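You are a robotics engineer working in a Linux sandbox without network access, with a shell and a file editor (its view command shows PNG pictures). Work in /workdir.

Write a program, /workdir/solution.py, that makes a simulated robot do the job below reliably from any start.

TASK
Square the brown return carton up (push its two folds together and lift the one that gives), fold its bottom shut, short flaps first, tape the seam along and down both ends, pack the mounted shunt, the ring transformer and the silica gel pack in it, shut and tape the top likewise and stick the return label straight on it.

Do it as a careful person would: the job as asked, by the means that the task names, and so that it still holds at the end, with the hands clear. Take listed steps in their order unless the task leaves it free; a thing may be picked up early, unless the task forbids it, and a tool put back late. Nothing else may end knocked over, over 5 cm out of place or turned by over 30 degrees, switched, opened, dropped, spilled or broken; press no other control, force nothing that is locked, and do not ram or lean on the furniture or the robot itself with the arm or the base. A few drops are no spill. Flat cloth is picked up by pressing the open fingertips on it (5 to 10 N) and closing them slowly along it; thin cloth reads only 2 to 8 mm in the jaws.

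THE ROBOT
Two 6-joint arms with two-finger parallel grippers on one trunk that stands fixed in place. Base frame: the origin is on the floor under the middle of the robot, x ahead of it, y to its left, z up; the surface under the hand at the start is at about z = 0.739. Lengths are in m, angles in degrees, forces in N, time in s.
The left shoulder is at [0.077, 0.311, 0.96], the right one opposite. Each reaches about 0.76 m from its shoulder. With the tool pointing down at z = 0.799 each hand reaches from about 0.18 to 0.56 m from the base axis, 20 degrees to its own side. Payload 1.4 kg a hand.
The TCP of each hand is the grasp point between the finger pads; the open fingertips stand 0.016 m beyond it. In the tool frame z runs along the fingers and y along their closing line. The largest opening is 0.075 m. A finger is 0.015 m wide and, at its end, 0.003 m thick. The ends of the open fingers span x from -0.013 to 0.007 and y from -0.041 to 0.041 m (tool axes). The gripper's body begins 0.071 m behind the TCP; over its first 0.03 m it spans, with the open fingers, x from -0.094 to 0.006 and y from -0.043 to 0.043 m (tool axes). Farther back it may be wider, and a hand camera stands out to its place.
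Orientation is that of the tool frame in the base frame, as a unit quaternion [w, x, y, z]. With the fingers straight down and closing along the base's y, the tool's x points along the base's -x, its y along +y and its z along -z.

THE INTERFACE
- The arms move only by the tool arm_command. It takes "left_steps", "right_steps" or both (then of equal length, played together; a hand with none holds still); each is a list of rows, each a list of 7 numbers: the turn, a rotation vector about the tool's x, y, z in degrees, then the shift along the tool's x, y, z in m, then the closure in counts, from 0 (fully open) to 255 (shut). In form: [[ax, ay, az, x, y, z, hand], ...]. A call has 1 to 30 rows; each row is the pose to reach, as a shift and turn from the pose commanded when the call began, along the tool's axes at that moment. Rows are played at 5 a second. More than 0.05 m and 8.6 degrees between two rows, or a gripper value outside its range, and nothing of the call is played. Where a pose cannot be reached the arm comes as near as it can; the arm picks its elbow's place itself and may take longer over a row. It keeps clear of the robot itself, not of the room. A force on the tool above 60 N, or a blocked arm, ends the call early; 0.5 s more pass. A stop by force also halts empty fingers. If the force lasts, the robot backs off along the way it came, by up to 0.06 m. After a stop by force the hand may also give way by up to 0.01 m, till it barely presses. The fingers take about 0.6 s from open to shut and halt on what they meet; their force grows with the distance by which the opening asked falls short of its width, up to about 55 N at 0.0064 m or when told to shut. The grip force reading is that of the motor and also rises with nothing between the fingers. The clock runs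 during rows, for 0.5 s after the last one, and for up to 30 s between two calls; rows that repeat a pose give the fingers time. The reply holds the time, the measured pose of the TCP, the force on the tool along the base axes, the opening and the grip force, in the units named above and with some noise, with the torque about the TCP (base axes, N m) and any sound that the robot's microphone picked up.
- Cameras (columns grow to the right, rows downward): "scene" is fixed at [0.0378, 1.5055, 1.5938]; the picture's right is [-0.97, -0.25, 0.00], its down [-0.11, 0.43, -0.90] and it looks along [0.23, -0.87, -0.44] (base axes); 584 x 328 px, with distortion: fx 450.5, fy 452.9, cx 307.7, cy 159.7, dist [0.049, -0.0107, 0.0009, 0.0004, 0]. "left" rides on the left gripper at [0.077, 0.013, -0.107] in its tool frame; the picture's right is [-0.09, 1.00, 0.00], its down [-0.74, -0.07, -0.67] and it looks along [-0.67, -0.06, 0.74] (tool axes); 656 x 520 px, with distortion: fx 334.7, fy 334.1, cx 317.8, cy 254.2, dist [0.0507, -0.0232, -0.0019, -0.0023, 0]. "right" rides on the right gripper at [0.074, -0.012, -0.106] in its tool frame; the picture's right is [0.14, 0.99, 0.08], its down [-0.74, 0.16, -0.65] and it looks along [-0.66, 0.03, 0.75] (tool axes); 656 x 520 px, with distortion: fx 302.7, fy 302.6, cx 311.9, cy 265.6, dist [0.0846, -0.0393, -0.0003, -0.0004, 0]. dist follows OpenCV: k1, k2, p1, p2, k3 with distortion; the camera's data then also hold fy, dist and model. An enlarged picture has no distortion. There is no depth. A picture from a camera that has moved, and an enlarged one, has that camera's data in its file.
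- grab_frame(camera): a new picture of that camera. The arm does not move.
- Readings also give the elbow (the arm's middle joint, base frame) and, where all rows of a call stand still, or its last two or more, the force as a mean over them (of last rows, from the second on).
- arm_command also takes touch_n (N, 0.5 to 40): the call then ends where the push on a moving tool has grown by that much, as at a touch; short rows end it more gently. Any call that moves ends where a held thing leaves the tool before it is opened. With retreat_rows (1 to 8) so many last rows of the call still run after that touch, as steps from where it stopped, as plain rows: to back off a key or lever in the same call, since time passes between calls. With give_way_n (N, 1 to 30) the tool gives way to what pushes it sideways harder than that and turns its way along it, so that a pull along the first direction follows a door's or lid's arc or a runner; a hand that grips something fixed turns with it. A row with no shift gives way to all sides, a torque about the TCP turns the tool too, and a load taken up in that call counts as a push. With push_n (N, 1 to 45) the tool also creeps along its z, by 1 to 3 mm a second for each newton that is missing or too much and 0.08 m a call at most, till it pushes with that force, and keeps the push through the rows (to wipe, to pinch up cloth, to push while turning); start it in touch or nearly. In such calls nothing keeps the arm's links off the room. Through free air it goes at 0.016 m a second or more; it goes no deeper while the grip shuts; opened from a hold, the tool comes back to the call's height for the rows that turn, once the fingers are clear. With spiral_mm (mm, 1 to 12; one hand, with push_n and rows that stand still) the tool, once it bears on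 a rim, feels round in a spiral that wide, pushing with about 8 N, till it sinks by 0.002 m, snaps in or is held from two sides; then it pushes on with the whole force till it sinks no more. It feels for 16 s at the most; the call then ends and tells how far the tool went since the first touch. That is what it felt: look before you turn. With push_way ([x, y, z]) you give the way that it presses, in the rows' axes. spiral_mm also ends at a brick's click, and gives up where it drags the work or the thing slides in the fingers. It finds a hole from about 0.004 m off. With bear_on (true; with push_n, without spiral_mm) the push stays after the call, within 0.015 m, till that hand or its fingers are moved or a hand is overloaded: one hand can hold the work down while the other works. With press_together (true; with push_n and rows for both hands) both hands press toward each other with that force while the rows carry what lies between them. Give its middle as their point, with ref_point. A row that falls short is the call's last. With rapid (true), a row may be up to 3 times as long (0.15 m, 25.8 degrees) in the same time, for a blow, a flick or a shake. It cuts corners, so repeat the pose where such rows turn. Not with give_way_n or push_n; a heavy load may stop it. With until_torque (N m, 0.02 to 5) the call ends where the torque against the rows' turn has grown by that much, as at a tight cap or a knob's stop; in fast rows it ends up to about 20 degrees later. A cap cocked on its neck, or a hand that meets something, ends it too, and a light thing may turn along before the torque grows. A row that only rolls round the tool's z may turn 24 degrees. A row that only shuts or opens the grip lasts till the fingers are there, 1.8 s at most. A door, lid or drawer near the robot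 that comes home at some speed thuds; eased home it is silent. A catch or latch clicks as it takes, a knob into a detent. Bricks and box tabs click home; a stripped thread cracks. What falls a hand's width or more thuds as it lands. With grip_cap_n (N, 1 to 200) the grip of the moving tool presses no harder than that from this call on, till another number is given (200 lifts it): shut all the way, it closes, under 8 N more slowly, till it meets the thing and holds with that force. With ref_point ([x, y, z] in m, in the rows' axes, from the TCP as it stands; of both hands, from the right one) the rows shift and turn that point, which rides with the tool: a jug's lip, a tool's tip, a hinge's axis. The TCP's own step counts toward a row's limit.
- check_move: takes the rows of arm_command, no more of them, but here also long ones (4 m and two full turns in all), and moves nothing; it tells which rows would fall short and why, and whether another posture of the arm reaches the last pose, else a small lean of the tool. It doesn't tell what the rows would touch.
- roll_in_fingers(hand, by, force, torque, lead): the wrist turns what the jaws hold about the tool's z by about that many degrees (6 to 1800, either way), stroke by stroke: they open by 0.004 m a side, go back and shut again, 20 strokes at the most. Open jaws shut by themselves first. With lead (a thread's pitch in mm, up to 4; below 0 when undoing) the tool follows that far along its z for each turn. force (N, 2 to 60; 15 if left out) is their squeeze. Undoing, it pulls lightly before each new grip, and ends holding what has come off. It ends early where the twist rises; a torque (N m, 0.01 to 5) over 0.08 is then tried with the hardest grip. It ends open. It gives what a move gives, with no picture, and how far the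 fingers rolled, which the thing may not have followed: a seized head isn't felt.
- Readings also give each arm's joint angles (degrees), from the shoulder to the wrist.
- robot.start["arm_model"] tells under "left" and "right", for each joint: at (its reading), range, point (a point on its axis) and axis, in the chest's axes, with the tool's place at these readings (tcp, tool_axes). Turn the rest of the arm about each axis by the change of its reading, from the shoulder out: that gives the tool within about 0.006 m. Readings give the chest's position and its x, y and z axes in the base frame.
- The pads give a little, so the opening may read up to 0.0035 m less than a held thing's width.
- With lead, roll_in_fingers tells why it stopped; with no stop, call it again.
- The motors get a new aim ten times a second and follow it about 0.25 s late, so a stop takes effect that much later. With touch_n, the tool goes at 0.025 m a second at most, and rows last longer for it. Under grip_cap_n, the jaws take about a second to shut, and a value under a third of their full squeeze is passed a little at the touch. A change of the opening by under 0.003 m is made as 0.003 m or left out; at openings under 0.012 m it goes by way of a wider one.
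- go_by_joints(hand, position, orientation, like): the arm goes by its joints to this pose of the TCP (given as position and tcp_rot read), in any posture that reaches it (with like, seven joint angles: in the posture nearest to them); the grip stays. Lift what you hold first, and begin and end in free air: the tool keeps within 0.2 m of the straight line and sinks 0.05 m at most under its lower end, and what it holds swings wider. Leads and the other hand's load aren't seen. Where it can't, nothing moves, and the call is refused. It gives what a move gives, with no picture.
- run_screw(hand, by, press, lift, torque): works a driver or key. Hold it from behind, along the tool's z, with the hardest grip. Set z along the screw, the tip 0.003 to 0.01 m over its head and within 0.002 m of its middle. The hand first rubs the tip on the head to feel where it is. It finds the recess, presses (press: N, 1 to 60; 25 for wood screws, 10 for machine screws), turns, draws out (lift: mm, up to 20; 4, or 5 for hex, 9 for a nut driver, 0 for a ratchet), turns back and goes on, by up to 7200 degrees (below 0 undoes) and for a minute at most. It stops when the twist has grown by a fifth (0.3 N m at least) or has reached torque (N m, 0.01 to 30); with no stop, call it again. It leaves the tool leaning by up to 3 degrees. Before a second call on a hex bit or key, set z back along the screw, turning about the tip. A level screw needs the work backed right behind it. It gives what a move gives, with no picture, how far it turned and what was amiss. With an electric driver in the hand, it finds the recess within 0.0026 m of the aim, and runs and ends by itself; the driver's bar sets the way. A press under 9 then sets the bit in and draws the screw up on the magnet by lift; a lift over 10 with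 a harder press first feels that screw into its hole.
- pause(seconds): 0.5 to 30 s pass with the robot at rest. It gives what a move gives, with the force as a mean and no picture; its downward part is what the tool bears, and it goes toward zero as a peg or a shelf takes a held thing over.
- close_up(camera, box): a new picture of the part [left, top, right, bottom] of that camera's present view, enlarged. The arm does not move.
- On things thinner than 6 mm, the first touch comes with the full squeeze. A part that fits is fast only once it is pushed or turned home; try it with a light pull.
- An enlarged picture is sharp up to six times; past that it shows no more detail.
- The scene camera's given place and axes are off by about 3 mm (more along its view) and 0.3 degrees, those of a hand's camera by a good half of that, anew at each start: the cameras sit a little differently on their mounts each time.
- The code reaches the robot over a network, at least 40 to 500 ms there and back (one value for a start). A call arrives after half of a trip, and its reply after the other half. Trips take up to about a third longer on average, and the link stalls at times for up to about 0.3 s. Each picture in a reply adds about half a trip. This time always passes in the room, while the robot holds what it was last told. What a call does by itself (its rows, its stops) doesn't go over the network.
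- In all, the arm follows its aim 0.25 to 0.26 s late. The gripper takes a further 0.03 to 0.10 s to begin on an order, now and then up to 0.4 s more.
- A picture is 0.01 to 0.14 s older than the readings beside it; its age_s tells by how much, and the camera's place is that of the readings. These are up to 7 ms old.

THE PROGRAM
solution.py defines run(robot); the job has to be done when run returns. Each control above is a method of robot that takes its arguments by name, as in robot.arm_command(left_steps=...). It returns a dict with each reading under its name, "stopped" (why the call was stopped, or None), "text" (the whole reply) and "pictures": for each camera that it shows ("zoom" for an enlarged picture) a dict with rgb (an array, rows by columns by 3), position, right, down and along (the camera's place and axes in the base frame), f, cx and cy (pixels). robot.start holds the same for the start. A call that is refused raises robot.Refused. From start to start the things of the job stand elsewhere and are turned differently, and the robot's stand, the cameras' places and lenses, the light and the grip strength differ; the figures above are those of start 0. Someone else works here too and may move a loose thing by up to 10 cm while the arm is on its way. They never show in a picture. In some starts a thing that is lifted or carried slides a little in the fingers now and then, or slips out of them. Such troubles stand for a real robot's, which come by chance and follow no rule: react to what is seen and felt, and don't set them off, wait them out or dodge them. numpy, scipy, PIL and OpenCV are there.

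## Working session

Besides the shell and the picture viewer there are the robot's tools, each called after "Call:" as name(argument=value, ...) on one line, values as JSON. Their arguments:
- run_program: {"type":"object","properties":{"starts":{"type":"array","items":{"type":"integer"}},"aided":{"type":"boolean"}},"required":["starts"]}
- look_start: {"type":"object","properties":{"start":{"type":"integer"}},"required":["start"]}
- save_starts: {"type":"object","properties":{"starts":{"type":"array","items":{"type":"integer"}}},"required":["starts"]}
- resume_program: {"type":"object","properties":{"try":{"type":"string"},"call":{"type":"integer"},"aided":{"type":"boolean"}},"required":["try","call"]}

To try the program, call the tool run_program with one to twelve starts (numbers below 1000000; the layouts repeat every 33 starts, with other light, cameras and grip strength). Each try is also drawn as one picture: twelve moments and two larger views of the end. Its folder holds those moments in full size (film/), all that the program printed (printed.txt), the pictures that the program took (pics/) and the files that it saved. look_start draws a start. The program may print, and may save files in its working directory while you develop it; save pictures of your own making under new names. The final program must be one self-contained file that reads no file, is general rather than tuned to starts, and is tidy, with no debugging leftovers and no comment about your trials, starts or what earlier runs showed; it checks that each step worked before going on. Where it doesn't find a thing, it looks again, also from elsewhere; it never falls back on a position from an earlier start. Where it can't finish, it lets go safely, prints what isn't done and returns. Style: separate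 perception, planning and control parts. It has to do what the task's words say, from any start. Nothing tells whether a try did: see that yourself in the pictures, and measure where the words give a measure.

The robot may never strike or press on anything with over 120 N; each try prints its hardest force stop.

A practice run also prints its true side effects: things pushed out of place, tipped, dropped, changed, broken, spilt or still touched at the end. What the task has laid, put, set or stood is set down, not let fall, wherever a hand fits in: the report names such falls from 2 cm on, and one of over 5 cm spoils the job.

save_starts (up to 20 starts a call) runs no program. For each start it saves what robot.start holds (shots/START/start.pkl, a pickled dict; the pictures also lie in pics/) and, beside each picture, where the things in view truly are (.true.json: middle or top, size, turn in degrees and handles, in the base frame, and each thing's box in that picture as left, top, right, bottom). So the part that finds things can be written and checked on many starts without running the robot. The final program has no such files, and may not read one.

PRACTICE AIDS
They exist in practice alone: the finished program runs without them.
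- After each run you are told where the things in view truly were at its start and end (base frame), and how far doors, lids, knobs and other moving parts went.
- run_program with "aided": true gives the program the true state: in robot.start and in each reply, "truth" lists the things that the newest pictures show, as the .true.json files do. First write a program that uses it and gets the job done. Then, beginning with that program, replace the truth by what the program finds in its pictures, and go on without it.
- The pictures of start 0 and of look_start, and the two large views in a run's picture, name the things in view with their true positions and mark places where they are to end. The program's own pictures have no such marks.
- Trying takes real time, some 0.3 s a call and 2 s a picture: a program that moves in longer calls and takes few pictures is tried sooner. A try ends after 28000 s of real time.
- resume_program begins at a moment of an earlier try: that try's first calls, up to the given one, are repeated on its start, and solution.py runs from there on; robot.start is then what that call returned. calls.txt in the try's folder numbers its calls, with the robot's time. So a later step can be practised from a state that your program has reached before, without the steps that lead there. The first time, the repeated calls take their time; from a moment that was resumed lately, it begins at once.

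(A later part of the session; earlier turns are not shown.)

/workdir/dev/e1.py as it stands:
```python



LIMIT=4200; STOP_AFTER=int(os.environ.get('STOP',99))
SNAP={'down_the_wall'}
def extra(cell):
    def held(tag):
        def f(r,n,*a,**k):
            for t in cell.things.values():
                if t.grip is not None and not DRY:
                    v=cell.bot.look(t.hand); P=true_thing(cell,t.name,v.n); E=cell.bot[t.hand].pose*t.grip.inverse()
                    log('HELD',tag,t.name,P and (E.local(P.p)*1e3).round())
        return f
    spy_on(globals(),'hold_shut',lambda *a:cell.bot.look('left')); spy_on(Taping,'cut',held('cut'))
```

```bash
cd /workdir && ls src dev && cat dev/b.sh dev/build.sh dev/all.sh
```

```text
dev:
all.sh
an1.py
an2.py
b.sh
build.sh
cal.pkl
cal.py
cal2.py
cal3.py
d.py
dry.py
drymore.py
dv.py
e1.py
e2.py
ed.py
hooks.py
kin0.py
ko.py
kofit.py
layouts.json
lg.py
lib0.py
m.png
mont.py
montage.py
o.py
pk.sh
replay.py
scan.py
short.py
show.sh
sn.py
sq.py
t.py
tail.py
tcal.py
tdrag.py
tfind.py
tflap.py
tin.py
tlab.py
tlab2.py
tlabel.py
tpack.py
tpeel.py
tring.py
trip.py
troll.py
tshut.py
tsq.py
tsteady.py
ttab.py
ttape.py
unused.py
up.py
v.py
vis.py
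x.py

src:
a_geometry.py
b_models.py
c_vision.py
d_finding.py
e_planning.py
f_plans.py
g_control.py
h_workcell.py
i_handling.py
j_carton.py
k_job.py
#!/bin/bash
cd /workdir; dev/build.sh dev/hooks.py dev/e1.py >/dev/null && [ -n "$1" ] && OMP_NUM_THREADS=1 OPENBLAS_NUM_THREADS=1 python3 dev/dry.py "$@"; true
#!/bin/bash
cd /workdir; cat src/*.py > solution.py; for f in "$@"; do cat $f >> solution.py; done; python3 -m py_compile solution.py && echo built
#!/bin/bash
# dry run on the given layouts (default all), two at a time; prints only troubles
cd /workdir; dev/b.sh; export OMP_NUM_THREADS=1 OPENBLAS_NUM_THREADS=1
echo ${@:-$(seq 0 32)} | xargs -n1 -P2 sh -c 'python3 dev/dry.py $0 2>&1 | grep -v "^real" | sed "s/Trouble while trying to //; s/robot t //" | uniq | tr "\n" " " | cut -c1-330' | sed 's/^-- //' | sort -n > /tmp/all.txt
grep -E '^[0-9]+ DONE' /tmp/all.txt | sed 's/ DONE /:/' | tr -d '\n'; echo; grep -vE '^[0-9]+ DONE' /tmp/all.txt
```

```bash
cd /workdir && (dev/all.sh > /tmp/all_out.txt 2>&1 &) ; wc -l src/*.py; cat src/k_job.py
```

```text
   188 src/a_geometry.py
   278 src/b_models.py
   256 src/c_vision.py
   325 src/d_finding.py
   138 src/e_planning.py
   591 src/f_plans.py
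   254 src/g_control.py
   214 src/h_workcell.py
   168 src/i_handling.py
   386 src/j_carton.py
   141 src/k_job.py
  2939 total
# ======================================================================== the job


def pack(cell, name):
    if name in cell.packed:
        return
    bot, thing, hand = cell.bot, cell.things[name], BUILDS[name].hand
    set_up(cell, TOP, PACKING)
    grips = Grips(thing)
    scores, poses = plan_packing(cell, thing, grips)
    pose = poses[fetch(cell, thing, grips, np.where(scores > scores.max() - 1.2, 2 * scores, -np.inf))]
    way = plan_descent(cell, hand, pose, thing.width() + 0.01)
    cell.travel(hand, way[0])
    cell.check_carton(hand)
    check_hold(cell, thing)
    bot.go(hand, *way[1:-1], pace=0.01)
    set_down(cell, thing, pose, way[-2::-1], 0.01)
    thing.lost = True
    cell.see_carton()
    if not cell.find_inside(thing):
        print('The %s was set down in the carton, but is not seen clearly there.' % name)
    cell.note_packed(thing)


def lay_label(cell):
    bot, label, hand = cell.bot, cell.things[LABEL], BUILDS[LABEL].hand
    bot[hand].carry()
    cell.see(label)
    plan = LabelPlan(cell, label)
    before, at, above = plan.peeling()
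    bot.grip(hand, closure(plan.OPENING))
    cell.travel(hand, before)
    bot.settle(hand)
    bot.settle(hand, at)
    bot.grip(hand, SHUT)
    bot.go(hand, above, pace=0.006)
    cell.rest(OTHER[hand])
    way = plan.laying()
    bot[hand].carry(plan.balls())
    cell.travel(hand, way[0])
    bot[hand].carry()
    bot.settle(hand)
    bot.go(hand, *way[1:], pace=0.006)
    parting = [Step(plan.parting(*stage), grip=closure(stage[3])) for stage in plan.PARTING]
    bot.go(hand, *parting[:-1], pace=0.006, hold=3)
    bot.go(hand, parting[-1], pace=0.006)
    cell.see_carton()


def find_label(cell):
    """Where the label lies on the carton, or None."""
    top = seam_of(cell.carton).p
    for hand in HANDS * 2:
        sighting = find_thing(STUCK_LABEL, [cell.watch(hand, top, 0.32)], top[2], top, 0.1)
        if sighting and sighting.visible > 0.85:
            return sighting.pose
    return None


def press_label(cell, place, force=4.0):
    for arm in cell.bot.arms.values():
        arm.carry(point=TIP)
    hand, dabs = plan_dabs(cell, place, force)
    cell.rest(OTHER[hand])
    approach(cell, hand, dabs[0], 0)
    for dab in dabs[1:-1]:
        cell.bot.go(hand, dab + 0.012 * Z, dab, Step(dab, force=-force * Z), Step(dab, force=0 * Z), dab + 0.012 * Z, pace=0.008)
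    cell.bot.go(hand, dabs[-1])
    cell.see_carton()


def stick_label(cell):
    place = find_label(cell)
    if place is None:
        lay_label(cell)
        place = find_label(cell)
    if place is None:
        raise Failure('the label is not on the carton')
    press_label(cell, place)


def clear_gun_place(cell):
    """Slide the carton off the place where the gun was found. Tells whether that is free."""
    def gap():
        gun = cell.things[GUN]
        return cell.carton.panels.distance(gun.home(gun.balls()[:, :3])).min()

    for _ in range(3):
        if gap() < 0.07:
            drag_carton(cell, cell.carton.middle + (0.11 - gap()) * Y, 0.0, 7.0)
    return gap() > 0.04


def put_gun_back(cell):
    gun = cell.things[GUN]
    if norm(gun.pose.p - gun.home.p) > 0.02 or gun.pose.angle_to(gun.home) > 15:
        if clear_gun_place(cell):
            grips = Grips(gun)
            wanted, places = plan_return(cell, gun, grips)
            put(cell, gun, places[fetch(cell, gun, grips, wanted)])
        else:
            print('The tape gun is left beside the carton, which stands in its place.')
    cell.rest(*HANDS)


STEPS = (('find the things', Workcell.survey),
         ('square the carton up', square_up),
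         ('fold the short bottom flaps', fold_short_flaps, BOTTOM),
         ('fold the long bottom flaps', fold_long_flaps, BOTTOM),
         ('tape the bottom', tape_seam),
         ('turn the carton over', set_up, TOP, PACKING),
         *(('pack the ' + name, pack, name) for name in GOODS),
         ('fold the short top flaps', fold_short_flaps, TOP),
         ('fold the long top flaps', fold_long_flaps, TOP),
         ('tape the top', tape_seam),
         ('stick the label on', stick_label),
         ('put the tape gun back', put_gun_back))


def attempt(cell, name, step, *arguments):
    """Do one step. After a failure let go, look anew and try again. Tells whether it was done."""
    for k in range(8):
        try:
            if k:
                let_go(cell)
                look_anew(cell)
            step(cell, *arguments)
            return True
        except Exception as failure:
            print('Trouble while trying to %s: %s.' % (name, failure))
    return False


def run(robot):
    cell = Workcell(robot)
    for k, step in enumerate(STEPS):
        if not attempt(cell, *step):
            attempt(cell, 'let go', let_go)
            print('Not done: %s.' % ', '.join(name for name, *_ in STEPS[k:]))
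            return
    print('The carton is packed, taped and labelled.')
```

```bash
cd /workdir && awk 'length>120 {print FILENAME":"FNR": "$0}' src/*.py | sed 's/^src\///' | cut -c1-200
```

```text
a_geometry.py:94:         self.p, self.R = np.broadcast_to(p, shape + (3,)).astype(float), np.broadcast_to(R, shape + (3, 3)).astype(float)
b_models.py:134:     links = [centre + 0.04 * up, centre + 0.072 * up, centre, wrist, (wrist + centre) / 2 + 0.03 * up, elbow, (shoulder + elbow) / 2]
b_models.py:136:     links += [wrist - length * forearm for length in (0.055, 0.11, 0.16)] + [wrist - 0.2 * forearm - 0.024 * axes[..., 2, :]]
b_models.py:189:         return [self.moved(Pose().turned(rot(rot(Z, yaw) @ level, 90), self.middle)).resting(table) for yaw in range(0, 360, 90)]
b_models.py:239:     def __init__(self, hand, boxes, balls=(), weight=0.0, spot=np.zeros(3), width=0.0, squeeze=200, turns=(0,), shifts=(0,)):
b_models.py:240:         self.hand, self.boxes, self.balls = hand, sum((Boxes.between(*b) for b in boxes), Boxes()), np.reshape(balls, (-1, 4))
b_models.py:246:     SHUNT: Build('left', [([-.0625, -.018, 0], [.0625, .018, .031])], [[x, 0, .016, .019] for x in np.linspace(-.048, .048, 5)],
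b_models.py:249:                 ring_of_balls(0, 0, .018, .01, .02) + [[0, .028, .018, .02]], 1.5, [0, 0, .011], .056, 30, (50, 70, 90, 110, 130)),
c_vision.py:220:         """Fit all errors and the carton's place, and give that. A sighting that disagrees with several others is dropped."""
d_finding.py:41: LOOKS[PACKED_SHUNT] = Looks(0, .02, .05, LOOKS[SHUNT].parts[0], (block((-.023, .023), (-.011, .011), (.018, .02)), 'warm', .1),
d_finding.py:55:     white, black, ruby = ramp(paper, -.65, -.35) * ramp(warmth, .3, .2), ramp(shade, -.6, -.95), ramp(red - .8 * yellow, .08, .2)
d_finding.py:56:     return {'light': light, 'dark': ramp(shade, -.45, -.75), 'black': black, 'white': white, 'hole': np.maximum(black, 1 - ruby),
d_finding.py:59:             'brass': 1.3 * ramp(yellow - red, .05, .2), 'card': view.sample(view.card, pixels), 'warm': ramp(warmth, .25, .4),
d_finding.py:158:     found = [chart.refine(looks, place, yaw + turn) for place, yaw in chart.guesses(looks, allowed, 3 if within > 0.05 else 1)
d_finding.py:189:         votes = np.bincount(np.rint(places[near] @ outward / 0.005).astype(int), -slopes[near] @ outward, len(distances))
d_finding.py:196:         return front.max() + sides.max(), yaw, *distances[[front.argmax(), *np.unravel_index(sides.argmax(), sides.shape)]]
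d_finding.py:232:     slots = vectors(np.arange(0.03, 0.05, 0.001)[:, None], np.outer([-1, 1], np.arange(0.065, 0.125, 0.003)).ravel(), 0.009)
d_finding.py:298:     """The carton's state and how much of its outline shows. It is as the first guess says, or one of them slid and sheared."""
d_finding.py:311:     return Carton(carton.pose, carton.opening, np.select([shut, np.abs(carton.flaps) < 7], [90, 0], carton.flaps)), fit.share
d_finding.py:315:     """The share of these points on the carton that look unlike the bare card on both sides, or None if too few are in view."""
e_planning.py:31:             return np.all(self.clearance(q) >= np.minimum((end_gaps + 0.0012 * np.maximum(from_ends - 2, 0)).min(1), margin))
e_planning.py:104:     def __init__(self, arm, ways, room, work=Boxes(), cost=0.0, opening=0.0, forces=np.zeros(3), bare=0.035, keep=50, least=0):
e_planning.py:117:         work_gap = np.min([(w.distance(centres[:, k, counted]) - radii[counted]).min(1) for k, w in enumerate(stages)], 0)
f_plans.py:35:         self.askew, lean, side, turn, shift = grid((0, -15, 15, -30, 30), range(-45, 31, 5), (0, 180), build.turns, build.shifts)
f_plans.py:37:         self.held, self.taken = (tips(spot, rot(Z, side + turn + a) @ rot(Y, -lean) @ frame(-Z, x=X), 0) for a in (0, self.askew))
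f_plans.py:44:             self.possible &= (build.boxes[1:].distance(poses[:, None](balls[:, :3]) / thing.scale) - balls[:, 3]).min(1) > -0.003
f_plans.py:79:         near = (norm((places.p - arm_base(thing.hand))[:, :2]) < 0.62) & (spots[:, 0] > 0.055) & (np.abs(spots[:, 1]) < 0.555)
f_plans.py:126:     scores = np.where((grips.askew == 0) & (scores > -50), scores - (np.hypot(x, y) / 0.02 + np.abs(turn) / 18)[:, None], -np.inf)
f_plans.py:129:     return np.resize(scores.max(0)[:grips.square], len(grips.cost)), places[np.resize(scores.argmax(0)[:grips.square], len(grips.cost))]
f_plans.py:143:     The upper finger's pad bears on its top while the lower finger stays in front of it; or both hook over its far edge."""
f_plans.py:155:                 facing @ rot(Y, -lean) @ frame(-Z, y=X) @ rot(Z, 90 - 90 * finger)) * Pose(np.outer(finger * opening / 2, Y) - TIP)
f_plans.py:156:     ways = Pose.row([pose + 0.015 * Z - 0.04 * pose.R[..., 2], pose + 0.003 * Z, pose + shift, pose + 1.2 * shift + 0.04 * Z])
f_plans.py:157:     free = (cell.room(thing.name, 'table') + cell.off_table()).distance(box.C[0] + np.linspace(0.5 * shift, shift, 3)).min(0)
f_plans.py:160:                       lean / 30 + np.abs(drift) / 60 - 2 * merit(free, 0.08), 0.03, np.outer([0, 1, 1, 0], -force * Z), bare=0.03)
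f_plans.py:169:                                ('right', [lifter + 0.04 * Z, lifter] + fold_arc(carton, lifter, (2, 20, 50, 100, 140)), FULL_OPENING)):
f_plans.py:172:         margins += [joint_margin(q).min(), 1e3 * Space(model, gripper_balls(opening), room, None).clearance(q).min() - 2]
f_plans.py:185:         cost += 100 * max(0, 0.005 - cell.desk.local(rim)[..., 0].min()) + 100 * max(0, 0.02 - cell.fixed.distance(rim).min())
f_plans.py:219:             point = middle + offset * np.ptp(corners @ across) / 2 * across - (np.ptp(corners @ left) / 2 + 0.004) * inward
f_plans.py:220:             tip = tips(point + np.outer(0.006 * np.abs(sind(lean)), Z), rot(inward, lean) @ frame(-Z, x=inward) @ rot(Z, spin), 0)
f_plans.py:244:     """The finger reaches under the fold, deepest at first, and goes round with it. The wrist swings clear of the other hand."""
f_plans.py:263:         way = [carton.slide(start.p + s * (place - start.p), turn * s * s) * start * Pose(R=rot(Y, 90 * s)) for s in shares]
f_plans.py:264:         way = [w + (cell.table + 0.015 * (0 < s < 1) - local.at(w).corners()[..., 2].min()) * Z for w, s in zip(way, shares)]
f_plans.py:268:                           cell.room('carton'), [local[np.arange(12) != flap].at(w) for w in way[:1] + way + way[-1:]], cost, 0.04, bare=0)
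f_plans.py:281:     poses = Pose(carton.panels.C[flap] + 0.018 * up + np.outer(along, right), rot(across, lean) @ frame(-up, y=across) @ rot(Z, spin))
f_plans.py:296:         ways = Pose.row([pinch + 0.045 * Z, pinch] + [m * pinch + 0.02 * Z for m in motions] + [motions[-1] * pinch + z * Z for z in (0, 0.045)])
f_plans.py:297:         options[hand, side] = Options(cell.bot[hand], ways, cell.room('carton'), [others] * 2 + [others.at(m) for m in motions + motions[-1:] * 2],
f_plans.py:331:         self.aside = 0.45 * carton.outward(side - 1) if side % 2 and carton.can_shear() and not spread.any() else np.zeros(3)
f_plans.py:344:         lean, spread = self.leans[0] + (self.leans[1] - self.leans[0]) * angle / self.last, self.spread * ramp(angle, 60, 20)
f_plans.py:345:         return Step(tips(point + spread / 3, rot(np.cross(Z, self.out), lean) @ self.axes), closure(self.opening + norm(spread)),
f_plans.py:356:                        [self.carton.folded([self.side], a).panels for a in angles], np.abs(np.subtract(*self.leans)) / 200,
f_plans.py:375:                 0.03 * carton.outward(near) * (carton.upper_flaps()[4 - side] < 70), 0.03 + 0.11 * abs(cosd(carton.opening)))
f_plans.py:379:         np.abs(SIDE[hand] * lean - 45) / 60 - 10 * np.abs(along), 0.04, [-s.force * [1, 1, 0] for s in push.stages()[1]], bare=0)}
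f_plans.py:394:     spin, lean, tilt = grid((0, 180), range(10, 71, 5), [0]) if opening else grid(range(0, 360, 30), range(10, 61, 10), range(-45, 46, 15))
f_plans.py:437:     """Where the left fingertip holds the carton: on the laid tape, clear of the gun, and not on its slippery narrow edge."""
f_plans.py:438:     stages = [(.098, .012, 20), (.104, .017, 36), (.136, .018, FAR_TILT), (.126, -.016, FAR_TILT), (.126, -TAPE_DOWN, 30)]
f_plans.py:441:     x, y, way, dip, spin = grid((-.07, -.055, -.04), (-.008, -.02), range(70, 151, 8), range(25, 56, 5), range(0, 360, 20))
f_plans.py:444:                'left': Options(cell.bot['left'], Pose.row([tip + 0.04 * Z] + [tip] * 4), cell.room('carton'), cell.carton.panels,
f_plans.py:464:         ways = Pose.row([w * Pose([-.09, s * (.091 + gap), .034], rot(Y, roll + lag * ramp(share, .17, .67) - 90 * share)
f_plans.py:497:     x, y, hover, lean, roll, yaw = grid(np.linspace(-.025, .025, 11), np.linspace(0, -.024, 7) * np.sign(slot[1]), (0, .009),
f_plans.py:507:     rise = floor.p[2] + hover[options.index, None] - places[:, :, None](thing.build.boxes.corners().reshape(-1, 3) * thing.scale)[..., 2].min(2)
f_plans.py:508:     beside, inside = ((boxes.distance(places[:, :, None](balls[:, :3])) - balls[:, 3]).min(2) for boxes in (cell.contents(), cell.carton.panels[:4]))
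f_plans.py:544:         self.pinch = label.pose * self.tool(first, 0.011 * sind(first) ** 2, np.minimum(0.014 * sind(first), 0.01), skew)
f_plans.py:548:         peel = Options(arm, Pose.row(self.peeling()), cell.room(LABEL), label.boxes(), cost, self.OPENING, keep=len(first))
f_plans.py:549:         lay = Options(arm, Pose.row(self.laying() + [self.parting(*stage) for stage in self.PARTING]), cell.room('carton'),
f_plans.py:585:         dabs = [place * tips([0, y, 0.003], rot(Z, way) @ rot(Y, lean) @ rot(Z, spin) @ DOWN) for y in np.linspace(0.048, -0.048, 7)]
g_control.py:59:         """Balls round the arm where it is, and where it has been told to be: the robot keeps the other arm off these."""
g_control.py:60:         (centres, radii), (told, told_radii) = self.balls(), arm_balls(self.model.as_read(), self.told_joints(), np.zeros((0, 4)))
g_control.py:177:             counts.append([max(norm(b.p - a.p) / pace, a.angle_to(b) / min(6, 300 * pace), norm(np.subtract(g, f)) / 2, 1)
g_control.py:225:                 self._take(self.robot.go_by_joints(hand=hand, position=[float(c) for c in arm.told.p], orientation=[w, x, y, z]))
h_workcell.py:29:         return (Boxes.between([-1, -2, -1], [0, 2, 1]) + Boxes.between([-1, self.half_width, -1], [1, 2, 1])).at(self.desk)
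h_workcell.py:71:         q = model.joints(Pose(target + lines, toward @ frame(-X, x=Y) @ rot(Z, spin) @ rot(X, -tilt)) * model.mount.inverse())
h_workcell.py:75:             good = good[self.carton.panels.distance(target + np.linspace(0.2 * lines[good], lines[good], 12)).min(0) > 0.04]
h_workcell.py:105:         """Find the arms' and cameras' errors from pictures of the flat carton in many postures. Gives those pictures."""
h_workcell.py:112:             for q in varied_postures(self.outlooks(hand, self.carton.middle, (0.3, 0.4), 35, (12, 18))[0], self.bot[hand].q, count, 4):
h_workcell.py:192:         """Fit the carton's state to new pictures, and give those. It may have slid, or be in one of the states in `doubts`."""
h_workcell.py:200:             self.carton, *self.doubts = [carton] * int(share > 0.45) + [g.moved(g.slide(carton.middle, 0.0)) for g in guesses]
j_carton.py:29:         ready = norm(carton.middle - target.middle) < 0.025 and carton.pose.angle_to(target.pose) < 10 and squaring_margin(cell, carton) > 5
j_carton.py:40:     """The left fingertip feels for the table, then gets on to the ledge by which the lower flap stands out, and bears on it."""
j_carton.py:76:     for angles, pace, hold in (([1.3], .003, 2), (range(5, 21, 3), .004, 0), (range(23, 63, 3), .008, 0), (range(65, 141, 3), .009, 12)):
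j_carton.py:78:             bot.go('right', *fold_arc(carton, lifter, np.maximum(np.linspace(angles[0], 2, 8), lifted)), entry, pace=0.008)
j_carton.py:84:     bot.move({'left': [bot['left'].goal - 0.04 * inward + 0.03 * Z], 'right': [bot['right'].goal + 0.02 * (Z + carton.pose.R[:, 0])]})
j_carton.py:114:     """Pinch flaps, follow a way with each while bearing a weight, and let go. That should leave the carton as `after`."""
j_carton.py:141:     for stages, share, pace in (([1], 0, .01), ([1], 1, .01), ([2], 1, .008), ([3, 4, 5, 6], 1, .012), ([7], 1, .006), ([7, 8], 0, .015)):
j_carton.py:157:             lead_by_flaps(cell, *plan_stand_up(cell, end, place, (yaw, yaw - 10, yaw + 15, yaw + 30, yaw + 45, yaw + 60)), CARTON_WEIGHT)
j_carton.py:160:         elif norm((carton.middle - place)[:2] * [1, 0.6 if yaw == ACROSS else 1]) > 0.027 or abs(wrap(heading(carton.pose.R[:, 0]) - yaw, 180)) > 6:
j_carton.py:161:             lead_by_flaps(cell, *plan_turn(cell, place, yaw), CARTON_WEIGHT + sum(BUILDS[name].weight for name in cell.packed))
j_carton.py:168:     """Fold a flap with as much force as it turns out to need, crease it and let it come back. The other hand holds against."""
j_carton.py:177:         bot.move({hand: steps, holder.hand: [Step(held_goal, force=-step.force * [1, 1, 0]) for step in steps]}, pace=0.008)
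j_carton.py:350:     stretches += [(hand, vectors(s * (LENGTH / 2 + CARD), 0, 0.018 * along - 0.032), [s, 0, 0.6]) for hand, s in SIDE.items()]
k_job.py:67:         cell.bot.go(hand, dab + 0.012 * Z, dab, Step(dab, force=-force * Z), Step(dab, force=0 * Z), dab + 0.012 * Z, pace=0.008)
```

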